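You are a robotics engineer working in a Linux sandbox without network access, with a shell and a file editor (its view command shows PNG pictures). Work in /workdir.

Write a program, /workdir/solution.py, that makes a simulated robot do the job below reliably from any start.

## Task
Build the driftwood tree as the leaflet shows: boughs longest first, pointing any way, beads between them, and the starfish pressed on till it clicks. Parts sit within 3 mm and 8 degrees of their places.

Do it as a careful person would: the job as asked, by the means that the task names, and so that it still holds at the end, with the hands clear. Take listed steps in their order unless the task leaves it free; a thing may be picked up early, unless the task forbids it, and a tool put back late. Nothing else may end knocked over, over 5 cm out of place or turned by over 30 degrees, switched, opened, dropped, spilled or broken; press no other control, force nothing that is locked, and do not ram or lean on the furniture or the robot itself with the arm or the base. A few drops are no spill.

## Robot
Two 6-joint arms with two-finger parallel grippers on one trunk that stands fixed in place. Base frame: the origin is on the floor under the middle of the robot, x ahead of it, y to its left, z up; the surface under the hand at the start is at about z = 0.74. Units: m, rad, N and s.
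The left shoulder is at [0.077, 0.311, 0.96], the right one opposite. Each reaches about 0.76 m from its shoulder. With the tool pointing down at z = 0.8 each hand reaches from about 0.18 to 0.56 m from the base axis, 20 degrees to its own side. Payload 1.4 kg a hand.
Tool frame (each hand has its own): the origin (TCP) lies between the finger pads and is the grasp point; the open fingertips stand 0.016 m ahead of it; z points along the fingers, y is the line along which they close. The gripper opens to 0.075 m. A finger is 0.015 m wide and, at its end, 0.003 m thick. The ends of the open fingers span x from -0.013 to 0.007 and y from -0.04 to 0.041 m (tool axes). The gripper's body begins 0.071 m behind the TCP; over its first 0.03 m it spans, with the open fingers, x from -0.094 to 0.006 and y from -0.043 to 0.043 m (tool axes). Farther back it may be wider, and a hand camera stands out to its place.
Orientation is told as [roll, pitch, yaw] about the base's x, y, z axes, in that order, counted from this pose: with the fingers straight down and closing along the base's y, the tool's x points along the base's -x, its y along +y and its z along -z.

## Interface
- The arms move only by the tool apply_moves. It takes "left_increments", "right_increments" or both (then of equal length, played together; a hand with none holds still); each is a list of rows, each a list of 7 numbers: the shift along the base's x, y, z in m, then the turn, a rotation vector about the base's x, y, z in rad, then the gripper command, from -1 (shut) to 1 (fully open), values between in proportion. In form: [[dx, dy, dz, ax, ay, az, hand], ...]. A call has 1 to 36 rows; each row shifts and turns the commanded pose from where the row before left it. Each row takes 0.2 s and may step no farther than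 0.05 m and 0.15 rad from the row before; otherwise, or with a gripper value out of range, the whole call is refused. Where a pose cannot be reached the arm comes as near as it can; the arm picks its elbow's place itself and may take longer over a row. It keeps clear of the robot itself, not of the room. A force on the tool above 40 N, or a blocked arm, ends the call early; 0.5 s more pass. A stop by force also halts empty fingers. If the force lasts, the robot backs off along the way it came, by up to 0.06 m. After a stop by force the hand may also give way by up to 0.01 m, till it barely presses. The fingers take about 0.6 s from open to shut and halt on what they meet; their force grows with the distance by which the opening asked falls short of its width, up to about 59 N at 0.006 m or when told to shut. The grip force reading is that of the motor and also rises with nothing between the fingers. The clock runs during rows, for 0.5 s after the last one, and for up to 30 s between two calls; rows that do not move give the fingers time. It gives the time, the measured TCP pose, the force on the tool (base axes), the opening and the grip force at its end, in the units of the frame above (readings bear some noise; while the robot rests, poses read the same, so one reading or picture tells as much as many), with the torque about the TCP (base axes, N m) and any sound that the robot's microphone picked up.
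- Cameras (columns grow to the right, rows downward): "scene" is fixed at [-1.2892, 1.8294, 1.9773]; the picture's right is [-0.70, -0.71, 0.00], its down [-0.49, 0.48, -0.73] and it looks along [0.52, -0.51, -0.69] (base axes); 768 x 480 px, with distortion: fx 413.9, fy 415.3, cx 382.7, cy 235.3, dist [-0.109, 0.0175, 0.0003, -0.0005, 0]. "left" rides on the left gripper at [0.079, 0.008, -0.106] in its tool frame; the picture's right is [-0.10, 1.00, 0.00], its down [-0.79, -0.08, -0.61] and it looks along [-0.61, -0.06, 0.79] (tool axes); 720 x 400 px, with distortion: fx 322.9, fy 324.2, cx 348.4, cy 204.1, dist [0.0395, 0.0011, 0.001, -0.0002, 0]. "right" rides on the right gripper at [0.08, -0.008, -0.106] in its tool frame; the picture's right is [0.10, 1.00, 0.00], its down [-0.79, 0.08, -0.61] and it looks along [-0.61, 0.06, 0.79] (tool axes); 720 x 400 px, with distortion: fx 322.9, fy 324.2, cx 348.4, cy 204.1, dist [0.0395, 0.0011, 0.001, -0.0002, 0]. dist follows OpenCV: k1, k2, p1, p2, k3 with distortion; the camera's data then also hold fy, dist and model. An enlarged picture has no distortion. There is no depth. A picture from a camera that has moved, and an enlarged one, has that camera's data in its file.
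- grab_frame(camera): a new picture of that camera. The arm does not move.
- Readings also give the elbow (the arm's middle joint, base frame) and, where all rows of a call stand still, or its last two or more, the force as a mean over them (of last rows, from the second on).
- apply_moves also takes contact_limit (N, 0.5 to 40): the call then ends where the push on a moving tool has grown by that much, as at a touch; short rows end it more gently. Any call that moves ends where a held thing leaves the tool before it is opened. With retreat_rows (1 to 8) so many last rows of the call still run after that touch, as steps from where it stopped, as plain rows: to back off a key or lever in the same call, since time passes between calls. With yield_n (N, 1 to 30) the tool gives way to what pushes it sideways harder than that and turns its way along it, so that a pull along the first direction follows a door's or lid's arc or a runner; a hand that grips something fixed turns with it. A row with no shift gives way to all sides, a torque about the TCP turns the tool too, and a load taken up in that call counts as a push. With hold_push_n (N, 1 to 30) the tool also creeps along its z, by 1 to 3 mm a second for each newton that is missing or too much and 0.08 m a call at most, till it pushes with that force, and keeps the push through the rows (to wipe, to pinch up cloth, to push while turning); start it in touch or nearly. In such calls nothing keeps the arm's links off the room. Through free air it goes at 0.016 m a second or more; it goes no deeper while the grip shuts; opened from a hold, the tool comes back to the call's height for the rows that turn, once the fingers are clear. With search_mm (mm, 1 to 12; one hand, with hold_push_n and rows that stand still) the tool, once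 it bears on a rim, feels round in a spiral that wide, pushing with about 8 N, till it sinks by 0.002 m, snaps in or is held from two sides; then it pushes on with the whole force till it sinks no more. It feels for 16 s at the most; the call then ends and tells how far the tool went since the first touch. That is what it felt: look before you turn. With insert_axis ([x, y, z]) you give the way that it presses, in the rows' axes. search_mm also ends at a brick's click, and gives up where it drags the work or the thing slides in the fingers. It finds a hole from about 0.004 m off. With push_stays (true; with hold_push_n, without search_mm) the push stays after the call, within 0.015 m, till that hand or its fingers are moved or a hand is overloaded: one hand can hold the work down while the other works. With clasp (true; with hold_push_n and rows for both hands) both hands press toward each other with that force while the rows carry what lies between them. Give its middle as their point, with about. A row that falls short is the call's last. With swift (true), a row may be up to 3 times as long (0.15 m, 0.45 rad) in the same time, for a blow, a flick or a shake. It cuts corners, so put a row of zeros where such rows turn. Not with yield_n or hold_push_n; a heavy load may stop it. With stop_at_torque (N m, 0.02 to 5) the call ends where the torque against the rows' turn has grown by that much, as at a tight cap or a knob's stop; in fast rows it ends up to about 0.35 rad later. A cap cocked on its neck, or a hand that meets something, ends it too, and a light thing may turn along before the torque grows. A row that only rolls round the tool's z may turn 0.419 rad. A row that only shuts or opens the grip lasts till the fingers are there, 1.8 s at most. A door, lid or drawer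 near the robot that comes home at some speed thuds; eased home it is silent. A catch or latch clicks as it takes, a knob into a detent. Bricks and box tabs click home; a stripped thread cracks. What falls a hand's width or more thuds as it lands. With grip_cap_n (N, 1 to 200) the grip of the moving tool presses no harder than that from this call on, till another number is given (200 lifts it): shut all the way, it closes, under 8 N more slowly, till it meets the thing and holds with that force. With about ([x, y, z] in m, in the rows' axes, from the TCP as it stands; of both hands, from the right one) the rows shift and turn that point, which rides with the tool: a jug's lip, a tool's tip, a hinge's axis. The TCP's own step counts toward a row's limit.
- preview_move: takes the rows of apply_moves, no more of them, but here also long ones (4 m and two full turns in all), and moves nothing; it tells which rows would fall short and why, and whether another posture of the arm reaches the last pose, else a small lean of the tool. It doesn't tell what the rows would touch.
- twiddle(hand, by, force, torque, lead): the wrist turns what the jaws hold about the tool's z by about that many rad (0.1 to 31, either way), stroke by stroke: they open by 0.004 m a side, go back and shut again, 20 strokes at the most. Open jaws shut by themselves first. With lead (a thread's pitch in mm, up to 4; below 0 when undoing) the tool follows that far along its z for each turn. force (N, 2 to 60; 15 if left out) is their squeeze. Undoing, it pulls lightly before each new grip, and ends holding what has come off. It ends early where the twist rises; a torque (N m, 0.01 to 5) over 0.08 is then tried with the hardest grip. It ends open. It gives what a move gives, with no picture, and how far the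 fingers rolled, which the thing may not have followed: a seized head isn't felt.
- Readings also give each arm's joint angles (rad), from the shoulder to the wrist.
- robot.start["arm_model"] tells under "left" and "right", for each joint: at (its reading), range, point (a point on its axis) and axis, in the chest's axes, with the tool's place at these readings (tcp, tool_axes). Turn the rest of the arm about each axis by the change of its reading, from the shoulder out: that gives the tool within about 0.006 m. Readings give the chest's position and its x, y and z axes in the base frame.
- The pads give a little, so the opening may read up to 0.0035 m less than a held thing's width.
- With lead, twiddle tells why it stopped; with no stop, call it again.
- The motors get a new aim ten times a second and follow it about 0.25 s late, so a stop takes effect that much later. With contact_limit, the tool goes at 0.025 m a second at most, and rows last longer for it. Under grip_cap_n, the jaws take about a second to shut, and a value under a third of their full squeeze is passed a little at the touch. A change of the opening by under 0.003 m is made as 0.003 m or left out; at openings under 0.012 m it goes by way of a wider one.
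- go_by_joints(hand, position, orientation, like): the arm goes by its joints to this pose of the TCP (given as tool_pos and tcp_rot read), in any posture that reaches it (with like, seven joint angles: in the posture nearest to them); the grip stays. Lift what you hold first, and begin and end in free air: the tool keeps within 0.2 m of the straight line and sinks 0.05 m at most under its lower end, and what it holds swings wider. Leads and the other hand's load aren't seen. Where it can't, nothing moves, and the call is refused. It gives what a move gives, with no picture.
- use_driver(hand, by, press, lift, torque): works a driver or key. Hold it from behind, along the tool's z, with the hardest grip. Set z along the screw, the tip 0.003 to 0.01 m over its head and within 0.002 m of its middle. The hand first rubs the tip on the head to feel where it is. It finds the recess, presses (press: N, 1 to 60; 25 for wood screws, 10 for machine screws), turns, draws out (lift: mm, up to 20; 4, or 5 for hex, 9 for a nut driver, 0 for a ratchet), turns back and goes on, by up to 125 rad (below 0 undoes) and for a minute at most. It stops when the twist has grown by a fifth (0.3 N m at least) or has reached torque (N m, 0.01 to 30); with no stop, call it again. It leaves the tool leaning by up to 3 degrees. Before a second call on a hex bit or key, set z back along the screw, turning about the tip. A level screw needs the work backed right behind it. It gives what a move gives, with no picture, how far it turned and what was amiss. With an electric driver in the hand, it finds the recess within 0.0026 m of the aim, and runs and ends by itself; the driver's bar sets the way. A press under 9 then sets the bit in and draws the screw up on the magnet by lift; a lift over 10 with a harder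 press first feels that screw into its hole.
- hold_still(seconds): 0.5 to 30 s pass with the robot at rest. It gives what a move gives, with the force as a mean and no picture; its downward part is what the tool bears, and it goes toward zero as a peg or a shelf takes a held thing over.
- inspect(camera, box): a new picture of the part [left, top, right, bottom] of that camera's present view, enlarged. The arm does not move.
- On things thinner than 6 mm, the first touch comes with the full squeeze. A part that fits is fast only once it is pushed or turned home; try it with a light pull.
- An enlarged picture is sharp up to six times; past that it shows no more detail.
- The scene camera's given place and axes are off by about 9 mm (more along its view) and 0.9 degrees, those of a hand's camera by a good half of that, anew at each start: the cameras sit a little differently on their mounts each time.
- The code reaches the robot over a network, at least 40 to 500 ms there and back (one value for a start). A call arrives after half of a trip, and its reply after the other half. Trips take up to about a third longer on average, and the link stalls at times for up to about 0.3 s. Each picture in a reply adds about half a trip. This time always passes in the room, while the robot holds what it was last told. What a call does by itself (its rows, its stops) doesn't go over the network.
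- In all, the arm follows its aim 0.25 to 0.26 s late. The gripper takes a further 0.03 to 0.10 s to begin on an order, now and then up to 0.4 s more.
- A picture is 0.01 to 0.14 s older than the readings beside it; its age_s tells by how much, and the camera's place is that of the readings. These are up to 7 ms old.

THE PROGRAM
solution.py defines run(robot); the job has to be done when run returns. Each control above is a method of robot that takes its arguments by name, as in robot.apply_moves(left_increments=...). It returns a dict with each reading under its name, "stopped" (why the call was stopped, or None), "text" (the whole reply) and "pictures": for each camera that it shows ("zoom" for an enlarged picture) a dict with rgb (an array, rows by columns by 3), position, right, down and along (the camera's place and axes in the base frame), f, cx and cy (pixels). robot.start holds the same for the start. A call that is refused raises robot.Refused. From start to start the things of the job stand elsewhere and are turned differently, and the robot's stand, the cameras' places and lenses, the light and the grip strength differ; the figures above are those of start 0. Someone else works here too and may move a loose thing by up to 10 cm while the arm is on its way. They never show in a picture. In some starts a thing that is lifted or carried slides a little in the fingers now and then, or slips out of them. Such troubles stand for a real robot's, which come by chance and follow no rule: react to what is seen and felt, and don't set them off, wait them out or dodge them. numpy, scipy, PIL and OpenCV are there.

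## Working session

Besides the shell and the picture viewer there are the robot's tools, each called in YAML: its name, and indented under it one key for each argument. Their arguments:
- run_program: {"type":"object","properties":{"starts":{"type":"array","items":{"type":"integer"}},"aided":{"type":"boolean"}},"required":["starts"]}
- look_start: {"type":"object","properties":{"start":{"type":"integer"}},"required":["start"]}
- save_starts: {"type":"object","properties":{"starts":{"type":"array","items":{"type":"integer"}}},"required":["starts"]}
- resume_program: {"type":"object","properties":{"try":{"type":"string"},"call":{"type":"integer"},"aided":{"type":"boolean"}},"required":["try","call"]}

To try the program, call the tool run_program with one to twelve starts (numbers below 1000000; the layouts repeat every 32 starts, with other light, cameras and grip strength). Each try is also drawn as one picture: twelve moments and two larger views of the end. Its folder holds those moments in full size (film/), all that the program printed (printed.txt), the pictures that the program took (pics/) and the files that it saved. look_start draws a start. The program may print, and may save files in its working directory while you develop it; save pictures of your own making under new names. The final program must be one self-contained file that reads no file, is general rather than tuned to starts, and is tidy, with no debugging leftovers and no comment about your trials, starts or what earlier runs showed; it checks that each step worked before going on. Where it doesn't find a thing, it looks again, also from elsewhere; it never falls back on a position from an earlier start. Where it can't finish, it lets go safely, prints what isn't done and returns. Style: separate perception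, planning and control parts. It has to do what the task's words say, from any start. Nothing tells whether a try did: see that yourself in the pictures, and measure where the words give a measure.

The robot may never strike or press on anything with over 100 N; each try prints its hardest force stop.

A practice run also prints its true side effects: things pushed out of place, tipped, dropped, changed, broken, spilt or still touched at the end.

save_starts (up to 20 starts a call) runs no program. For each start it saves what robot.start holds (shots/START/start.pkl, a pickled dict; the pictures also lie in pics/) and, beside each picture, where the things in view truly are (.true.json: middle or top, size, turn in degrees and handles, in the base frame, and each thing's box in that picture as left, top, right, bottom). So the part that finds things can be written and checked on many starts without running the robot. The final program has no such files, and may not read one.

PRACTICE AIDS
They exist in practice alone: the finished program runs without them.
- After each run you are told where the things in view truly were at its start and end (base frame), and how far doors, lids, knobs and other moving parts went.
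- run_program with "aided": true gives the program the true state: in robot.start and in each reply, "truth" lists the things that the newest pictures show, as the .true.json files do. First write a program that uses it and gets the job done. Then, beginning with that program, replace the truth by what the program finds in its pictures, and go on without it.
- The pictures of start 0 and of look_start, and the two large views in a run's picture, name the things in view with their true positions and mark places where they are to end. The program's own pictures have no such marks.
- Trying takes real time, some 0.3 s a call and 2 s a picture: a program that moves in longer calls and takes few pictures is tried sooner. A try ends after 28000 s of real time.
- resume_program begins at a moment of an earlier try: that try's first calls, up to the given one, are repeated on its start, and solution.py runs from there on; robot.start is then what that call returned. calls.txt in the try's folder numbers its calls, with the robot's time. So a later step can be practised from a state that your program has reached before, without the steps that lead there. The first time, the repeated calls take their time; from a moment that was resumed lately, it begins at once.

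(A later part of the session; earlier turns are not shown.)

```bash
cd /workdir; cat src/a_base.py src/d_bench.py
```

```text
"""Builds the driftwood tree with a two-armed robot.

One hand takes a part and threads it on the rod while the other hand's camera watches from the side.
A part that cannot be taken to the rod as it lies is first laid down elsewhere.
Sections: constants, geometry, perception, planning, control, the job. Units: m, rad, N.
"""
import collections
import functools
import itertools
from dataclasses import dataclass, field, replace

import cv2
import numpy as np
from scipy import ndimage, optimize
from scipy.sparse import csgraph
from scipy.spatial.transform import Rotation

# ======================================================================================
# Constants: the kit as its leaflet lists it, and the hand
# ======================================================================================

DEG = np.pi / 180
UP = np.array([0.0, 0.0, 1.0])
SIDES = ("left", "right")

WORK_MIDDLE = np.array([0.46, 0.05, 0.75])  # the part of the table that the hands can reach
WORK_HALF = (0.28, 0.65)
TABLE_Z = 0.740
BOARD_Z = 0.748
STONE_Z = 0.770
STONE_RADIUS = 0.074
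ROD_TOP = 0.985
ROD_RADIUS = 0.003
ROD_CONE = 0.006
ROD_FLAT = 0.001
HOLE_RADIUS = 0.0037
BEAD_RADIUS = 0.012
BEAD_HEIGHT = 0.012
BOUGH_WIDTH = 0.024
BOUGH_HEIGHT = 0.014
BOUGH_LENGTHS = (0.200, 0.181, 0.162, 0.143, 0.124, 0.105, 0.086, 0.067)
BEAD_COLOURS = ("teal", "teal", "teal", "green", "green", "white", "white")
ORDER = [kind for colour in (*BEAD_COLOURS, "star") for kind in ("bough", colour)]

# The starfish's frame: its origin is the star's middle, z points away from the socket, x stands on the star's faces.
STAR_RADIUS = 0.0345
STAR_NOTCH = 0.013
STAR_TIP_WIDTH = 0.006
STAR_THICKNESS = 0.005
STAR_SHOULDER = 0.012  # the height of the side arms' upper edges
STAR_GRIP = np.array([0.0, 0.0, -0.010])  # between the two side notches
SOCKET_RADIUS = 0.012
SOCKET_MOUTH = -0.037
SOCKET_SHOULDER = -0.018

FULL_OPENING = 0.075
FINGER_LENGTH = 0.087
FINGERTIP = np.array([0.006, 0.0, 0.016])  # the corner of a finger's end that faces the hand's camera
FINGERTIP_HALF_THICKNESS = 0.0012


class Setback(Exception):
    """A step has not worked."""


# ======================================================================================
# Geometry
# ======================================================================================

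def unit(vector):
    return vector / np.linalg.norm(vector, axis=-1, keepdims=True)


def turn(rotation_vector):
    return cv2.Rodrigues(np.asarray(rotation_vector, float))[0]


def turn_between(start, end):
    """The rotation vector, in the base's axes, that takes the axes `start` to the axes `end`."""
    return Rotation.from_matrix(end @ start.T).as_rotvec()


def wrap(angle, period=2 * np.pi):
    return (angle + period / 2) % period - period / 2


def level(heading):
    """The level unit vector that points this way."""
    return np.array([np.cos(heading), np.sin(heading), 0.0])


def bearing(vector):
    return np.arctan2(vector[1], vector[0])


def angle_about(axis, start, end):
    start, end = start - axis * (axis @ start), end - axis * (axis @ end)
    return np.arctan2(axis @ np.cross(start, end), start @ end)


FINGERS_DOWN = np.diag([-1.0, 1.0, -1.0])


def tool_axes(heading, pitch, roll=0.0):
    """Tool axes with the camera looking along `heading` and the fingers raised forward from straight down."""
    return turn([0, 0, heading]) @ turn([roll, 0, 0]) @ turn([0, -pitch, 0]) @ FINGERS_DOWN


@dataclass(frozen=True)
class Pose:
    p: np.ndarray
    R: np.ndarray

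    @staticmethod
    def placing(point, place, axes):
        """The pose with these axes that brings `point` of its own frame to `place`."""
        return Pose(place - axes @ point, axes)

    def __matmul__(self, other):
        if isinstance(other, Pose):
            return Pose(self @ other.p, self.R @ other.R)
        return np.asarray(other) @ self.R.T + self.p

    def inverse(self):
        return Pose(-self.R.T @ self.p, self.R.T)

    def local(self, points):
        return (np.asarray(points) - self.p) @ self.R

    def shifted(self, shift):
        return Pose(self.p + shift, self.R)

    def way_to(self, goal, step, angle):
        """Evenly spaced poses up to and including `goal`."""
        shift, spin = goal.p - self.p, turn_between(self.R, goal.R)
        count = int(max(np.linalg.norm(shift) / step, np.linalg.norm(spin) / angle)) + 1
        return [Pose(self.p + shift * k, turn(spin * k) @ self.R) for k in np.arange(1, count + 1) / count]


def corners(centre, half):
    """The eight corners of an upright box."""
    return centre + np.array(list(itertools.product((-1, 1), repeat=3))) * half


def block(start, end, radius, bottom, top):
    """An obstacle: all between two heights that lies within `radius` of a level line."""
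    return np.array([*start[:2], *end[:2], radius, bottom, top])


def row_of_balls(start, end, radius, spacing):
    count = int(np.linalg.norm(np.subtract(end, start)) / spacing) + 2
    return np.column_stack([np.linspace(start, end, count), np.full(count, radius)])


def read_pose(reply, side):
    axes = Rotation.from_euler("xyz", reply[side + "_tcp_rot"]).as_matrix() @ FINGERS_DOWN
    return Pose(np.array(reply[side + "_tool_pos"], float), axes)


def picture_pose(picture):
    axes = Rotation.from_matrix(np.column_stack([picture["right"], picture["down"], picture["along"]]))
    return Pose(np.array(picture["position"], float), axes.as_matrix())


class Arm:
    """One arm's kinematics, and the errors that lie between its readings and its true pose."""

    JOINTS = [0, 1, 3, 4, 5, 6]
    MIDDLE = np.array([0.0, 0.3, 1.3, 1.0, np.pi / 2, 0.0])
    LEAST_BEND = 33 * DEG  # of the elbow; the readings of a straighter arm cannot be trusted
    STIFFNESS = np.array([80.0, 80.0, 80.0, 11.0, 11.0, 11.0])  # N m per radian by which a joint lags its aim
    DROOP = 0.016  # of a wrist joint that bears the whole hand; the readings do not show it
    ERROR_SPREAD = np.r_[np.array([0.5, 1.4, 1.4, 2.0, 1.0, 1.5]) * DEG,  # the joints' offsets
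                         np.full(3, 0.5 * DEG), 0.006, 0.004, 0.006,  # the camera's turn and shift on its mount
                         0.004, 0.008, 0.007, 0.007, 0.007, 0.005,  # the joints' gains
                         0.008, 0.004, 0.003, 0.003, 0.01]  # the shoulder's shift and lean

    def __init__(self, start, side):
        model, chest = start["arm_model"][side], np.array(start["chest position"])
        self.side = side
        self.at = np.array(model["at"])[self.JOINTS]
        self.limits = np.array(model["range"])[self.JOINTS]
        self.points = np.array(model["point"])[self.JOINTS] + chest
        self.axes = unit(np.array(model["axis"])[self.JOINTS])
        self.tool = Pose(np.array(model["tcp"]) + chest, Rotation.from_matrix(np.array(model["tool_axes"]).T).as_matrix())
        self.shoulder = self.points[0]
        self.wrist = self.points[5] + self.axes[5] * (self.axes[5] @ (self.points[4] - self.points[5]))
        picture = start["pictures"][side]
        self.told_mount = read_pose(start, side).inverse() @ picture_pose(picture)
        self.lens = np.array([picture["f"], picture["cx"], picture["cy"]])
        self.frame_size = np.array(picture["rgb"].shape[1::-1])
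        self.errors = np.zeros(len(self.ERROR_SPREAD))

    @property
    def mount(self):
        return Pose(self.told_mount.p + self.errors[9:12], turn(self.errors[6:9]) @ self.told_mount.R)

    @property
    def misplacement(self):
        """Takes the arm from where it is told to stand to where it truly does."""
        return Pose.placing(self.shoulder, self.shoulder + self.errors[18:21], turn([*self.errors[21:], 0]))

    def chain(self, joints):
        """The tool's pose and the places of the joints at these joint angles."""
        shift, axes, places = np.zeros(3), np.eye(3), []
        for point, axis, angle in zip(self.points, self.axes, joints - self.at):
            places.append(axes @ point + shift)
            axes = axes @ turn(axis * angle)
            shift = places[-1] - axes @ point
        return Pose(shift, axes) @ self.tool, np.array(places)

    def joints_at(self, pose):
        """The joint angles for this pose of the tool, limits aside; None if it is too far away."""
        motion = pose @ self.tool.inverse()
        change = np.zeros(6)
        wrist = motion @ self.wrist - self.shoulder
        change[0] = angle_about(self.axes[0], self.wrist - self.shoulder, wrist)
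        back = turn(-self.axes[0] * change[0])
        wrist, spin, hinge = back @ wrist + self.shoulder, back @ motion.R, self.axes[1]
        sense = np.sign(self.axes[4] @ np.cross(hinge, self.axes[5]))
        pitch = angle_about(hinge, self.axes[4], sense * np.cross(hinge, spin @ self.axes[5]))
        span = wrist - turn(hinge * pitch) @ (self.wrist - self.points[3]) - self.points[1]
        upper, fore = self.points[2] - self.points[1], self.points[3] - self.points[2]
        cosine = (span @ span - upper @ upper - fore @ fore) / (2 * np.linalg.norm(upper) * np.linalg.norm(fore))
        if abs(cosine) >= 1:
            return None
        change[2] = np.arccos(cosine) - angle_about(hinge, upper, fore)
        change[1] = angle_about(hinge, upper + turn(hinge * change[2]) @ fore, span)
        change[3] = pitch - change[1] - change[2]
        spin = turn(-hinge * pitch) @ spin
        change[4] = angle_about(self.axes[4], self.axes[5], spin @ self.axes[5])
        spin = turn(-self.axes[4] * change[4]) @ spin
        change[5] = angle_about(self.axes[5], self.axes[4], spin @ self.axes[4])
        return wrap(self.at + change)

    def slack(self, pose):
        """How far the nearest joint is from its end when the tool truly has this pose."""
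        joints = self.joints_at(self.misplacement.inverse() @ pose)
        if joints is None:
            return -1.0
        joints = joints - self.offsets(joints)
        return min(np.min(joints - self.limits[:, 0]), np.min(self.limits[:, 1] - joints), joints[2] - self.LEAST_BEND)

    def offsets(self, joints):
        pitch = np.pi - joints[1:4].sum()
        load = np.array([0, 0, 0, np.sin(pitch) * np.sin(joints[4]), np.cos(pitch) * np.cos(joints[4]), 0])
        return self.errors[:6] + self.errors[12:18] * (joints - self.MIDDLE) + self.DROOP * load

    def lag_under(self, joints, force):
        """By how much the joints have to be aimed past their places for the tool to push with this force."""
        levers = np.array([self.chain(joints + change)[0].p - self.chain(joints)[0].p for change in 1e-4 * np.eye(6)]) / 1e-4
        return levers @ force / self.STIFFNESS

    def _offset(self, pose, joints, offsets):
        return self.chain(joints + offsets)[0] @ self.chain(joints)[0].inverse() @ pose

    def true_pose(self, reading, joints):
        return self.misplacement @ self._offset(reading, joints, self.offsets(joints))

    def reading_at(self, pose):
        """What the arm reads when the tool truly has this pose."""
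        pose = self.misplacement.inverse() @ pose
        joints = self.joints_at(pose)
        return pose if joints is None else self._offset(pose, joints, -self.offsets(joints - self.offsets(joints)))

    def aimed(self, target, heading, elevation, distance, below=16 * DEG):
        """The tool pose whose camera looks down on `target`, which shows `below` its line of sight."""
        sight = self.mount.R[:, 2]
        pitch = np.pi / 2 - elevation - np.arctan2(-sight[0], sight[2]) + below
        place = target - distance * (level(heading) * np.cos(elevation) - UP * np.sin(elevation))
        return Pose.placing(self.mount.p, place, tool_axes(heading, pitch))


# ======================================================================================
# Perception: what lies where
# ======================================================================================

def floor_under(star):
    """The height of what a starfish with this pose lies on; the higher one where it lies across a board's edge."""
    socket = star @ np.array([SOCKET_RADIUS * level(angle) + UP * (SOCKET_SHOULDER - 0.002) for angle in np.arange(12) * 30 * DEG])
    arms = star @ np.insert(star_outline(0)[0], 0, 0, 1)
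    height = max(socket[:, 2].min(), arms[:, 2].min() - STAR_THICKNESS / 2)
    return TABLE_Z if height < TABLE_Z + 0.0035 else BOARD_Z if height < BOARD_Z + 0.005 else height


@dataclass(eq=False)
class Part:
    """A loose part. For a bead or a bough, its frame has its origin at the top of the hole, and x along the bough."""
    kind: str
    pose: Pose
    floor: float = BOARD_Z
    length: float = 0.03
    certain: bool = False  # whether it has been seen well enough to know what it lies on
    marks: list = field(default_factory=list)
    reaches: list = field(default_factory=list)
    votes: collections.Counter = field(default_factory=collections.Counter)  # for its kind

    @property
    def height(self):
        """From its origin down to where it bears on the part below it."""
        return -SOCKET_MOUTH if self.kind == "star" else height_of(self.kind)

    def is_shown_by(self, mark):
        return self.kind != "star" and mark.miss(self.pose.p) < (0.018 if mark.kind == self.kind else 0.008)

    def add(self, mark):
        self.marks = self.marks[-11:] + [mark]
        self.votes.update([mark.kind] if mark.kind else [])
        self.kind = self.votes.most_common(1)[0][0]
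        self.locate()

    def find_floor(self):
        """Tells from where its marks cross what the part lies on, if they cross at a good angle."""
        slopes = np.array([ray[:2] / ray[2] for mark in self.marks for ray in [mark.view.rays(mark.pixel)]]).reshape(-1, 2)
        self.certain = any(mark.kind == self.kind for mark in self.marks) and np.linalg.norm(slopes[:, None] - slopes, axis=2).max() > 0.8
        if self.certain:
            self.floor = crossing(self.marks)[2] - self.height
            self.floor = TABLE_Z if self.floor < (TABLE_Z + BOARD_Z) / 2 else BOARD_Z if self.floor < BOARD_Z + 0.0045 else self.floor
            self.locate()

    def locate(self):
        """Sets the part where its marks meet the height of its top."""
        place = crossing(self.marks, self.floor + self.height)
        heading = bearing(self.pose.R[:, 0])
        if self.kind == "bough":
            heading += wrap(bough_heading([mark.view for mark in self.marks], place) - heading, np.pi)
        self.pose = Pose(place, turn(UP * heading))

    def refit(self, view):
        """Tells whether a close view shows the starfish where it was, and then refines its pose."""
        seen, score = StarFit([view]).settle(self.pose)
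        miss = np.linalg.norm(np.cross(unit(seen.p - view.camera.p), self.pose.p - view.camera.p))
        L('  refit %.2f miss %.1f' % (score, miss * 1e3))  # DEV
        if score < STAR_SHOWN or miss > 0.005:
            return False
        self.pose = self.pose.shifted(view.on_plane(view.project(seen @ STAR_GRIP), self.pose @ STAR_GRIP) - self.pose @ STAR_GRIP)
        return True

    def balls(self):
        if self.kind == "star":
            arms = [row_of_balls(np.zeros(3), 0.03 * np.array([0, np.sin(angle), np.cos(angle)]), 0.006, 0.01)
                    for angle in np.arange(5) * 72 * DEG]
            return np.vstack(arms + [[0, 0, (SOCKET_MOUTH + SOCKET_SHOULDER) / 2, 0.014]])
        half = self.length / 2 - 0.012 if self.kind == "bough" else 0.0
        return row_of_balls([-half, 0, -self.height / 2], [half, 0, -self.height / 2], 0.013, 0.015)

    def blocks(self):
        if self.kind == "star":
            return [block(place, place, ball[3], 0, place[2] + ball[3] - 0.002) for ball in self.balls() for place in [self.pose @ ball[:3]]]
        half, radius = (self.length / 2 - 0.014, 0.016) if self.kind == "bough" else (0.0, BEAD_RADIUS)
        return [block(self.pose @ [-half, 0, 0], self.pose @ [half, 0, 0], radius, self.pose.p[2] - self.height, self.pose.p[2])]


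class Bench:
    """The stand, the parts on its rod, and the loose parts."""

    def __init__(self):
        self.tip = None  # of the rod
        self.tip_certain = False
        self.tree = []
        self.parts = []
        self.vacated = []  # where boughs have lain, and their headings

    def rod(self, height):
        return np.array([*self.tip[:2], height])

    def put_stand(self, place):
        self.tip = np.array([*place[:2], ROD_TOP])
        for part in self.tree:
            part.pose = Pose(self.rod(part.pose.p[2]), part.pose.R)

    @property
    def seat(self):
        """The height on which the next part comes to rest."""
        return STONE_Z + sum(part.height for part in self.tree)

    @property
    def bare_shaft(self):
        """How much of the rod under its cone can be counted on to show."""
        return np.clip(ROD_TOP - self.seat - 0.02, 0.006, 0.022)

    @property
    def next_kind(self):
        return ORDER[len(self.tree)]

    def blocks(self, without=(), rod_margin=0.0):
        leaflet = self.tip[0] + 0.3
        fixed = [block([0.03, -0.33], [0.03, 0.33], 0.1, 0.0, 0.86),
                 block(self.tip, self.tip, 2.0, 0, TABLE_Z - 0.003),
                 block(self.tip, self.tip, STONE_RADIUS, 0, STONE_Z),
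                 block(self.tip, self.tip, ROD_RADIUS + rod_margin, 0, self.tip[2] + rod_margin),
                 block([leaflet, -1], [leaflet, 1], 0.1, 0, 0.95)]
        return fixed + [each for part in self.parts + self.tree if part not in without for each in part.blocks()]

    def _misleading(self, mark):
        """Whether this mark lies on the stand or on the starfish."""
        places = [np.linspace(self.rod(STONE_Z - 0.005), self.rod(self.seat + 0.005), 40)]
        places += [part.pose @ part.balls()[:, :3] for part in self.parts if part.kind == "star"]
        return mark.miss(np.vstack(places)).min() < 0.012

    def note(self, view, marks):
        """Takes in what a view shows, and gives the parts that it shows."""
        shown = []
        for mark in sorted(marks, key=lambda mark: mark.kind is None):
            known = [part for part in self.parts if part not in shown and part.is_shown_by(mark)]
            part = min(known, key=lambda each: mark.miss(each.pose.p), default=None)
            if part is None and mark.kind and not self._misleading(mark):
                part = Part(mark.kind, Pose(mark.place(), np.eye(3)))
                self.parts.append(part)
            if part is not None:
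                part.add(mark)
                shown.append(part)
        beads = [part.pose.p for part in self.parts if part.kind in BEAD_COLOURS]
        for part in shown:
            if part.kind == "bough" and view.grain(part.pose.p) < 0.002:
                part.reaches += bough_reaches(view, part.pose.p, bearing(part.pose.R[:, 0]), beads)
        return shown

    def sort_boughs(self):
        """Gives each bough the length, of those that are still wanted, that suits its measured reaches."""
        boughs = [part for part in self.parts if part.kind == "bough" and part.reaches]
        lengths = np.array(BOUGH_LENGTHS[sum(part.kind == "bough" for part in self.tree):])
        misfits = np.array([(np.minimum(abs(2 * np.array(part.reaches)[:, None] - lengths), 0.018) - 0.012).sum(0)
                            for part in boughs]).reshape(len(boughs), len(lengths))
        for part in boughs:
            part.length = 2 * np.median(part.reaches)
        pairs = {lengths[j]: boughs[i] for i, j in zip(*optimize.linear_sum_assignment(np.minimum(misfits, 0))) if misfits[i, j] < 0}
        for length, part in pairs.items():
            part.length = length
        return pairs

    def wanted(self):
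        """The loose parts that will do as the next one."""
        if self.next_kind == "bough":
            return [part for length, part in self.sort_boughs().items() if length == BOUGH_LENGTHS[len(self.tree) // 2]]
        return [part for part in self.parts if part.kind == self.next_kind]
```

```bash
cd /workdir; cat src/e_plan.py src/f_moves.py
```

```text
# ======================================================================================
# Planning: what is in the way, and ways round it
# ======================================================================================

def gaps(balls, blocks):
    """For each block, its smallest gap to these balls (x, y, z, radius)."""
    blocks = np.asarray(blocks)
    start, span = blocks[:, :2], blocks[:, 2:4] - blocks[:, :2]
    offsets = balls[:, None, :2] - start
    share = np.clip((offsets * span).sum(2) / np.maximum((span * span).sum(1), 1e-9), 0, 1)
    sideways = np.linalg.norm(offsets - share[..., None] * span, axis=2) - blocks[:, 4]
    upright = np.maximum(blocks[:, 5] - balls[:, 2:3], balls[:, 2:3] - blocks[:, 6])
    outside = np.hypot(np.maximum(sideways, 0), np.maximum(upright, 0))
    return np.min(outside + np.minimum(np.maximum(sideways, upright), 0) - balls[:, 3:], 0)


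def clearance(balls, blocks):
    return gaps(balls, blocks).min()


def shrunk(blocks, by):
    return np.asarray(blocks) + [0, 0, 0, 0, -by, by, -by]


@functools.lru_cache(maxsize=None)
def finger_balls(opening):
    """Balls that fill the two fingers, in the tool's frame."""
    rows = []
    for depth in (0.002, 0.006, 0.012, 0.02, 0.03, 0.043, 0.058, 0.075):
        radius, z = 0.0015 + 0.16 * depth, FINGERTIP[2] - depth
        for y in (opening / 2 + radius, -opening / 2 - radius):
            rows.append(row_of_balls([0.006 - radius, y, z], [-0.005 - 0.8 * depth + radius, y, z], radius, 0.002 + 1.5 * radius))
    return np.vstack(rows)


BODY_BALLS = np.vstack([row_of_balls([x, -0.05, -0.087], [x, 0.05, -0.087], 0.016, 0.014) for x in (-0.079, -0.056, -0.032, -0.009)]
                       + [row_of_balls([-0.09, -0.04, -0.075], [-0.09, 0.04, -0.075], 0.004, 0.007),
                          row_of_balls([-0.044, 0, -0.12], [-0.044, 0, -0.17], 0.042, 0.03),
                          row_of_balls([0.0, 0, -0.135], [0.06, 0, -0.135], 0.02, 0.02)])


class Shape:
    """An arm with its hand and what that holds, as balls."""

    def __init__(self, arm, opening=FULL_OPENING, load=()):
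        self.arm = arm
        self.fingers = finger_balls(round(opening, 3))
        self.body = np.vstack([BODY_BALLS, [*(arm.mount @ np.array([0, 0, -0.01])), 0.024]])
        self.whole = np.vstack([self.fingers, self.body, *load])

    def at(self, pose, balls=None):
        balls = self.whole if balls is None else balls
        placed = np.column_stack([pose @ balls[:, :3], balls[:, 3]])
        joints = self.arm.joints_at(pose)
        if joints is None or balls is self.fingers:
            return placed
        elbow, wrist = self.arm.chain(joints)[1][2:4]
        return np.vstack([placed, row_of_balls(elbow, wrist, 0.04, 0.04)])

    def blocks(self, pose, margin=0.0):
        coarse = np.vstack([self.whole[self.whole[:, 3] > 0.008], self.fingers[:8]])
        return [block(ball, ball, ball[3] + margin, ball[2] - ball[3] - margin, ball[2] + ball[3] + margin)
                for ball in self.at(pose, coarse)]


def joint_way(arm, start, goal, step=0.02):
    """Poses from `start` to `goal` along a straight line in joint angles, which keeps within their limits."""
    first, last = arm.joints_at(start), arm.joints_at(goal)
    if first is None or last is None:
        return start.way_to(goal, step, 0.1)
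    for count in itertools.count(len(start.way_to(goal, step, 3 * step))):
        way = [arm.chain(first + (last - first) * k)[0] for k in np.arange(count + 1) / count]
        if all(len(a.way_to(b, step * 1.1, step * 3.3)) == 1 for a, b in zip(way, way[1:])):
            return way[1:-1] + [goal]


def rest_pose(side):
    sense = 1 if side == "left" else -1
    return Pose(np.array([0.27, sense * 0.38, 1.03]), tool_axes(sense * 5 * DEG, 18 * DEG))


def detours(arm, pose):
    """Poses that an arm might pass on its way from or to this one."""
    back = unit((arm.shoulder - pose.p) * [1, 1, 0])
    shifts = [(0.05, 0, 0), (0.02, 0.07, 0), (0.12, 0.02, 0), (0.08, 0.12, 0), (max(1.06 - pose.p[2], 0.03), 0.1, 0)]
    shifts += [(rise, retreat, aside) for rise, retreat in ((0.03, 0), (0.12, 0), (0.2, 0.05), (0.03, 0.16)) for aside in (0.07, -0.07)]
    places = [pose.p + UP * rise + back * retreat + np.cross(UP, back) * aside for rise, retreat, aside in shifts]
    return ([Pose(place, pose.R) for place in places]
            + [Pose(place, tool_axes(bearing(place - arm.shoulder), 50 * DEG)) for place in places[2:]])


def plan_route(shape, start, goal, blocks, margin=0.02):
    """Legs that lead from `start` to `goal` clear of the blocks; None if there are none."""
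    arm = shape.arm
    margins = np.minimum(np.min([gaps(shape.at(pose), blocks) for pose in (start, goal)], 0) - 0.004, margin)

    def is_clear(pose):
        return np.all(gaps(shape.at(pose), blocks) > margins)

    @functools.cache
    def leg(first, last):
        way = joint_way(arm, stops[first], stops[last])
        return way if all(map(is_clear, way[::3] + way)) else None

    stops = [start, goal]
    if leg(0, 1):
        return [leg(0, 1)]
    stops += [pose for pose in (rest_pose(arm.side), *detours(arm, start), *detours(arm, goal)) if arm.slack(pose) > 2 * DEG and is_clear(pose)]
    lengths = np.array([[np.linalg.norm(a.p - b.p) + 0.05 * np.linalg.norm(a.R - b.R) + 0.05 for b in stops] for a in stops])
    for _ in range(400):
        before, route = csgraph.dijkstra(lengths, indices=0, return_predecessors=True)[1], [1]
        while route[0] > 0:
            route.insert(0, before[route[0]])
        if route[0] < 0:
            break
        barred = next((pair for pair in zip(route, route[1:]) if not leg(*pair)), None)
        if barred is None:
            return [leg(*pair) for pair in zip(route, route[1:])]
        lengths[barred] = lengths[barred[::-1]] = np.inf
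    return None


def watch_posts(arm, tip, blocks):
    """Poses within reach and clear of the blocks whose camera sees the rod's tip from below, from one side to the other."""
    shape, posts = Shape(arm), []
    for heading in bearing(tip - arm.shoulder) + np.arange(-7, 8) * 10 * DEG:
        poses = (arm.aimed(tip, heading, -elevation * DEG, distance, below * DEG)
                 for elevation, distance, below in ((22, 0.24, 16), (22, 0.28, 0), (22, 0.33, 0), (19, 0.3, -12)))
        posts += itertools.islice((pose for pose in poses if arm.slack(pose) > 4 * DEG and clearance(shape.at(pose), blocks) > 0.025), 1)
    return posts


def viewpoint(arm, target, heading, elevation, distance, blocks):
    """A pose within reach and clear of the blocks whose camera sees `target` as nearly as may be this way."""
    shape = Shape(arm)
    changes = itertools.product((0, -1, 1, -2, 2, -3, 3, -4, 4), (0, -1, 1, -2, 2, -3, -4, -5), (0, 1, 2, 3, 4))
    for swing, rise, back in sorted(changes, key=lambda change: np.linalg.norm(change)):
        steepness = abs(elevation) + rise * 6 * DEG
        pose = arm.aimed(target, heading + swing * 9 * DEG, np.copysign(steepness, elevation), distance + back * 0.03)
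        if steepness > 15 * DEG and arm.slack(pose) > 4 * DEG and clearance(shape.at(pose), blocks) > 0.025:
            return pose
    return None


# ======================================================================================
# Planning: grasps, and ways down the rod
# ======================================================================================

APPROACH = 0.06  # how far above its grasp a hand takes its last look
FLOOR_GAP = 0.0018
HOVER = 0.011  # the gap between a part and the rod's tip while they are lined up
ENTRY = 0.018  # how far a part goes down from the tip to be safely on the rod
STAR_SEAT = 0.015  # how deep the rod goes into the socket before it is pressed
STRADDLE = 0.026  # the opening with which the fingers pass on both sides of the starfish's top arm


@dataclass
class Plan:
    part: Part
    arm: Arm
    grasp: Pose  # the tool's pose in the part's frame
    goal: Pose  # the part's pose on the rod or, if it has to be laid down first, on the table
    on_rod: bool


def approach_opening(part):
    return 0.056 if part.kind == "star" else 0.044


def star_grasp(part, pitch, sense=1, notch=0):
    """The fingers stand in the two side notches, or so many notches on; with sense 1 the socket is on the camera's side."""
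    spin = turn([notch * 72 * DEG, 0, 0])
    axes = spin @ turn([0, pitch * sense, 0]) @ np.array([[0, 0, -1], [0, -sense, 0], [-sense, 0, 0.0]])
    if notch:  # one of these notches lies so low that the fingers have to close level
        axes = axes @ turn([np.arcsin(part.pose.R[2] @ axes[:, 1]), 0, 0])
    grasp = Pose.placing(np.array([-0.002, 0, FINGERTIP[2] - 0.009]), spin @ STAR_GRIP, axes)
    tips = (part.pose @ grasp) @ np.array([[x, y, FINGERTIP[2]] for x in (-0.006, 0.006) for y in (-0.028, 0.028)])
    return grasp.shifted(-axes[:, 2] * max(part.floor + FLOOR_GAP / 3 - tips[:, 2].min(), 0))


def edge_grasp(part, heading, offset, pitch, roll=0.0):
    """The fingertips stand on both sides of a bead or a bough, `offset` short of its hole."""
    height = FLOOR_GAP + abs(np.sin(roll)) * (approach_opening(part) - 0.008) / 2
    return Pose.placing(FINGERTIP, -level(heading) * offset + UP * (height - part.height), tool_axes(heading, pitch, roll))


def square_grasps(part, arm):
    """The tool's poses in the part's frame with which it can be put on the rod, each with a cost."""
    if part.kind == "star":
        return [(abs(pitch + 4) / 15, star_grasp(part, pitch * DEG)) for pitch in (0, -8, -16, 8, 16, 24)]
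    if part.kind == "bough":
        ways = [(offset / 0.025, heading, offset) for heading in (0, np.pi)
                for offset in (0.004, 0.02, 0.032, 0.043, 0.054, 0.064) if offset < part.length / 2 - 0.017]
    else:
        ahead = bearing(part.pose.p - arm.shoulder) - bearing(part.pose.R[:, 0])
        ways = [(abs(swing) / 30, ahead + swing * DEG, 0.001) for swing in range(-75, 76, 15)]
    return [(cost + abs(pitch - 37) / 8, edge_grasp(part, heading, offset, pitch * DEG))
            for cost, heading, offset in ways for pitch in (37, 41, 32, 26, 18, 8)]


def firm_grasps(part, arm):
    """Those, and the starfish taken the other way round, which only serves to lay it down elsewhere."""
    more = [(3 + abs(pitch) / 15, star_grasp(part, pitch * DEG, -1)) for pitch in (0, -12, 12, -24, 24) if part.kind == "star"]
    return square_grasps(part, arm) + more


def all_grasps(part, arm):
    """Those, and slanting ones for parts that cannot be taken in any other way."""
    if part.kind == "star":
        more = [(8 + abs(pitch) / 15, star_grasp(part, pitch * DEG, sense, notch))
                for pitch in (0, -12, 12, -24, 24) for sense in (1, -1) for notch in (2, -2)]
    else:
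        more = [(8, edge_grasp(part, heading, 0.004, pitch * DEG, roll * DEG))
                for pitch in (32, 18) for heading in (0, np.pi) for roll in (12, -12) if part.kind == "bough"]
    return firm_grasps(part, arm) + more


def is_free(shape, pose, blocks, margin=0.006):
    return (shape.arm.slack(pose) > 3 * DEG and clearance(shape.at(pose, shape.body), blocks) > margin
            and clearance(shape.at(pose, shape.fingers), blocks) > -0.0005)


def facing(tool):
    """The heading along which a hand looks."""
    return bearing(np.cross(tool.R[:, 1], UP))


def before_grasp(tool):
    return tool.shifted(UP * APPROACH - level(facing(tool)) * 0.015)


def can_reach(arm, part, pose, grasp, blocks):
    """Whether the hand can come down on this grasp of a part that lies at `pose`."""
    shape, tool = Shape(arm, approach_opening(part) + 0.002), pose @ grasp
    return all(is_free(shape, each, blocks) for each in (tool, before_grasp(tool), tool.shifted(UP * 0.025)))


def free_fall(arm, part, grasp, goal, bench, blocks):
    """How far above its seat a part has to be let go, because the gripper's body comes down on the rod."""
    shape = Shape(arm, 2 * BEAD_RADIUS + 0.012)
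    start = bench.tip[2] + 2 * HOVER + part.height - goal.p[2]
    lowest = np.inf
    for rise in np.linspace(start, 0, int(start / 0.006) + 2):
        if not is_free(shape, (goal @ grasp).shifted(UP * rise), blocks, 0.008):
            break
        lowest = rise
    return lowest


def grasp_options(arms, part, bench, grasps):
    """The arms and grasps that might take a part, the easiest first."""
    options = []
    for arm in arms:
        stretch = sum(np.linalg.norm((place - arm.shoulder)[:2]) for place in (part.pose.p, bench.tip))
        if np.linalg.norm((part.pose.p - arm.shoulder)[:2]) < 0.76:
            options += [(stretch / 0.1 + cost, arm, grasp) for cost, grasp in grasps(part, arm)]
    return [option[1:] for option in sorted(options, key=lambda option: option[0])]


def takers(arms, part, bench, blocks, grasps=all_grasps):
    return ((arm, grasp) for arm, grasp in grasp_options(arms, part, bench, grasps) if can_reach(arm, part, part.pose, grasp, blocks))


def seats(arm, part, grasp, bench):
    """The part's poses on the rod, the easiest first."""
    height = bench.tip[2] - STAR_SEAT if part.kind == "star" else bench.seat + 0.003
    ahead = bearing(bench.tip - arm.shoulder) - facing(grasp)
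    return [Pose(bench.rod(height + part.height), turn(UP * (ahead + swing * DEG))) for swing in (0, -12, 12, -24, 24, -36, 36)]


def can_watch(arms, arm, tool, bench):
    """Whether the other hand can look from enough sides at what this one holds over the rod."""
    blocks = bench.blocks(rod_margin=0.02) + Shape(arm, 0.03).blocks(tool, 0.05)
    return len(watch_posts(arms[1 - arms.index(arm)], bench.tip, blocks)) >= 6


def plan_mounting(arms, part, bench, blocks):
    """A plan by which one hand takes the part as it lies and leaves it on the rod."""
    fall = max(bench.tip[2] - 0.08 - bench.seat, 0) if part.kind in BEAD_COLOURS else 0.0
    for arm, grasp in takers(arms, part, bench, blocks, square_grasps):
        for goal in seats(arm, part, grasp, bench):
            hover = Pose(bench.tip + UP * (HOVER + part.height), goal.R) @ grasp
            if free_fall(arm, part, grasp, goal, bench, blocks) <= fall and can_watch(arms, arm, hover, bench):
                return Plan(part, arm, grasp, goal, True)
    return None


def resting_places(part, bench, blocks):
    """The part as it would lie at free places on the bare table before the stand, or where another part has lain."""
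    turns = [0.0] if part.kind in BEAD_COLOURS else np.array([0, -1, 1, -2, 2, -3, 3, -4, 4, -5, 5, 6]) * 30 * DEG
    spots = [(np.array([bench.tip[0] - back, bench.tip[1] + aside, TABLE_Z]), heading, True)
             for heading in turns for back in (0.155, 0.19) for aside in (-0.07, -0.14, 0.0, 0.07, -0.21, 0.14)]
    spots += [(place, heading + flip, False) for place, heading in bench.vacated for flip in (0, np.pi) if part.kind != "star"]
    for place, heading, bare in spots:
        pose = lying_star(place + UP * 0.008, heading, 14 * DEG) if part.kind == "star" else Pose(place + UP * part.height, turn(UP * heading))
        laid = Part(part.kind, pose, place[2], part.length)
        balls = laid.balls()
        balls = np.column_stack([(pose @ balls[:, :3])[:, :2], np.full(len(balls), BOARD_Z + 0.03), balls[:, 3]])
        back, aside = (bench.tip - balls[:, :3])[:, :2].T
        on_table = np.all((back < 0.235) & ((back > 0.125) | (abs(aside) < 0.08)))
        if (on_table or not bare) and clearance(balls, [each + [0, 0, 0, 0, 0, 0, 0.03 * (each[6] > TABLE_Z)] for each in blocks]) > 0.018:
            yield laid


def plan_relay(arms, part, bench, blocks, planned=(), grasps=all_grasps):
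    """A plan by which a hand lays the part down so that it can then be taken to the rod, also past the `planned` blocks."""
    places = list(resting_places(part, bench, blocks))

    @functools.cache
    def serves(laid):
        """Even if the part does not come to lie quite as planned."""
        poses = (Pose(laid.pose.p + [0.005 * sense, 0, 0], turn(UP * 8 * DEG * sense) @ laid.pose.R) for sense in (1, -1))
        return all(plan_mounting(arms, replace(laid, pose=pose), bench, blocks + list(planned)) for pose in poses)

    for arm, grasp in itertools.islice(takers(arms, part, bench, blocks, grasps), 24):
        for laid in places:
            swing = bearing(laid.pose.R[:, 1]) - bearing(part.pose.R[:, 1])
            goal = Pose(np.append(laid.pose.p[:2], part.pose.p[2] - part.floor + laid.floor), turn(UP * swing) @ part.pose.R)
            if can_reach(arm, part, goal.shifted(UP * 0.002), grasp, blocks) and serves(laid):
                return Plan(part, arm, grasp, goal, False)
    return None


def plan_star_rescue(arms, bench, plan):
    """A plan that takes the starfish aside if the given one, for a bough, would make it harder to take."""
    bough = replace(plan.part, pose=plan.goal).blocks()
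    for star, grasps in itertools.product([part for part in bench.parts if part.kind == "star"], (firm_grasps, all_grasps)):
        if any(takers(arms, star, bench, bench.blocks(without=bench.parts) + list(shrunk(bough, -0.005)), grasps)):
            break
        rescue = plan_relay(arms, star, bench, bench.blocks([star]), shrunk(bough, -0.015), grasps)
        if rescue:
            return rescue
    return None


def plan_clearing(arms, part, bench):
    """A plan that takes aside another part, which keeps the hands from this one."""
    others = sorted((other for other in bench.parts if other is not part), key=lambda other: np.linalg.norm(other.pose.p - part.pose.p))
    for count, other in enumerate(others[:4], 1):
        if any(takers(arms, part, bench, bench.blocks([part, *others[:count]]))):
            return plan_relay(arms, other, bench, bench.blocks([other]))
    return None


def plan_next(arms, bench):
    """What to do next so as to get the next part on the rod; None if there is no way."""
    wanted = bench.wanted()
    for planner, part in itertools.product((plan_mounting, plan_relay), wanted):
        plan = planner(arms, part, bench, bench.blocks([part]))
        if plan:
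            return plan.on_rod and part.kind == "bough" and plan_star_rescue(arms, bench, plan) or plan
    return next(filter(None, (plan_clearing(arms, part, bench) for part in wanted)), None)


def plan_press(arms, star, blocks):
    """An arm, and the pose of its tool in which the fingers lie on the shoulders of the starfish on the rod."""
    for arm in sorted(arms, key=lambda arm: abs(wrap(bearing(star.pose.R[:, 0]) - bearing(star.pose.p - arm.shoulder), np.pi))):
        ahead = bearing(star.pose.p - arm.shoulder)
        heading = ahead + np.clip(wrap(bearing(star.pose.R[:, 0]) - ahead, np.pi), -36 * DEG, 36 * DEG)
        tool = Pose.placing(np.array([FINGERTIP[0], 0, -0.015]), star.pose.p + UP * STAR_SHOULDER, tool_axes(heading, 90 * DEG))
        if all(is_free(Shape(arm, STRADDLE), pose, blocks) for pose in (tool, before_press(tool))):
            return arm, tool
    raise Setback("no hand can reach the starfish to press it")


def before_press(tool):
    return tool.shifted(UP * 0.012 - tool.R[:, 2] * 0.07)
```

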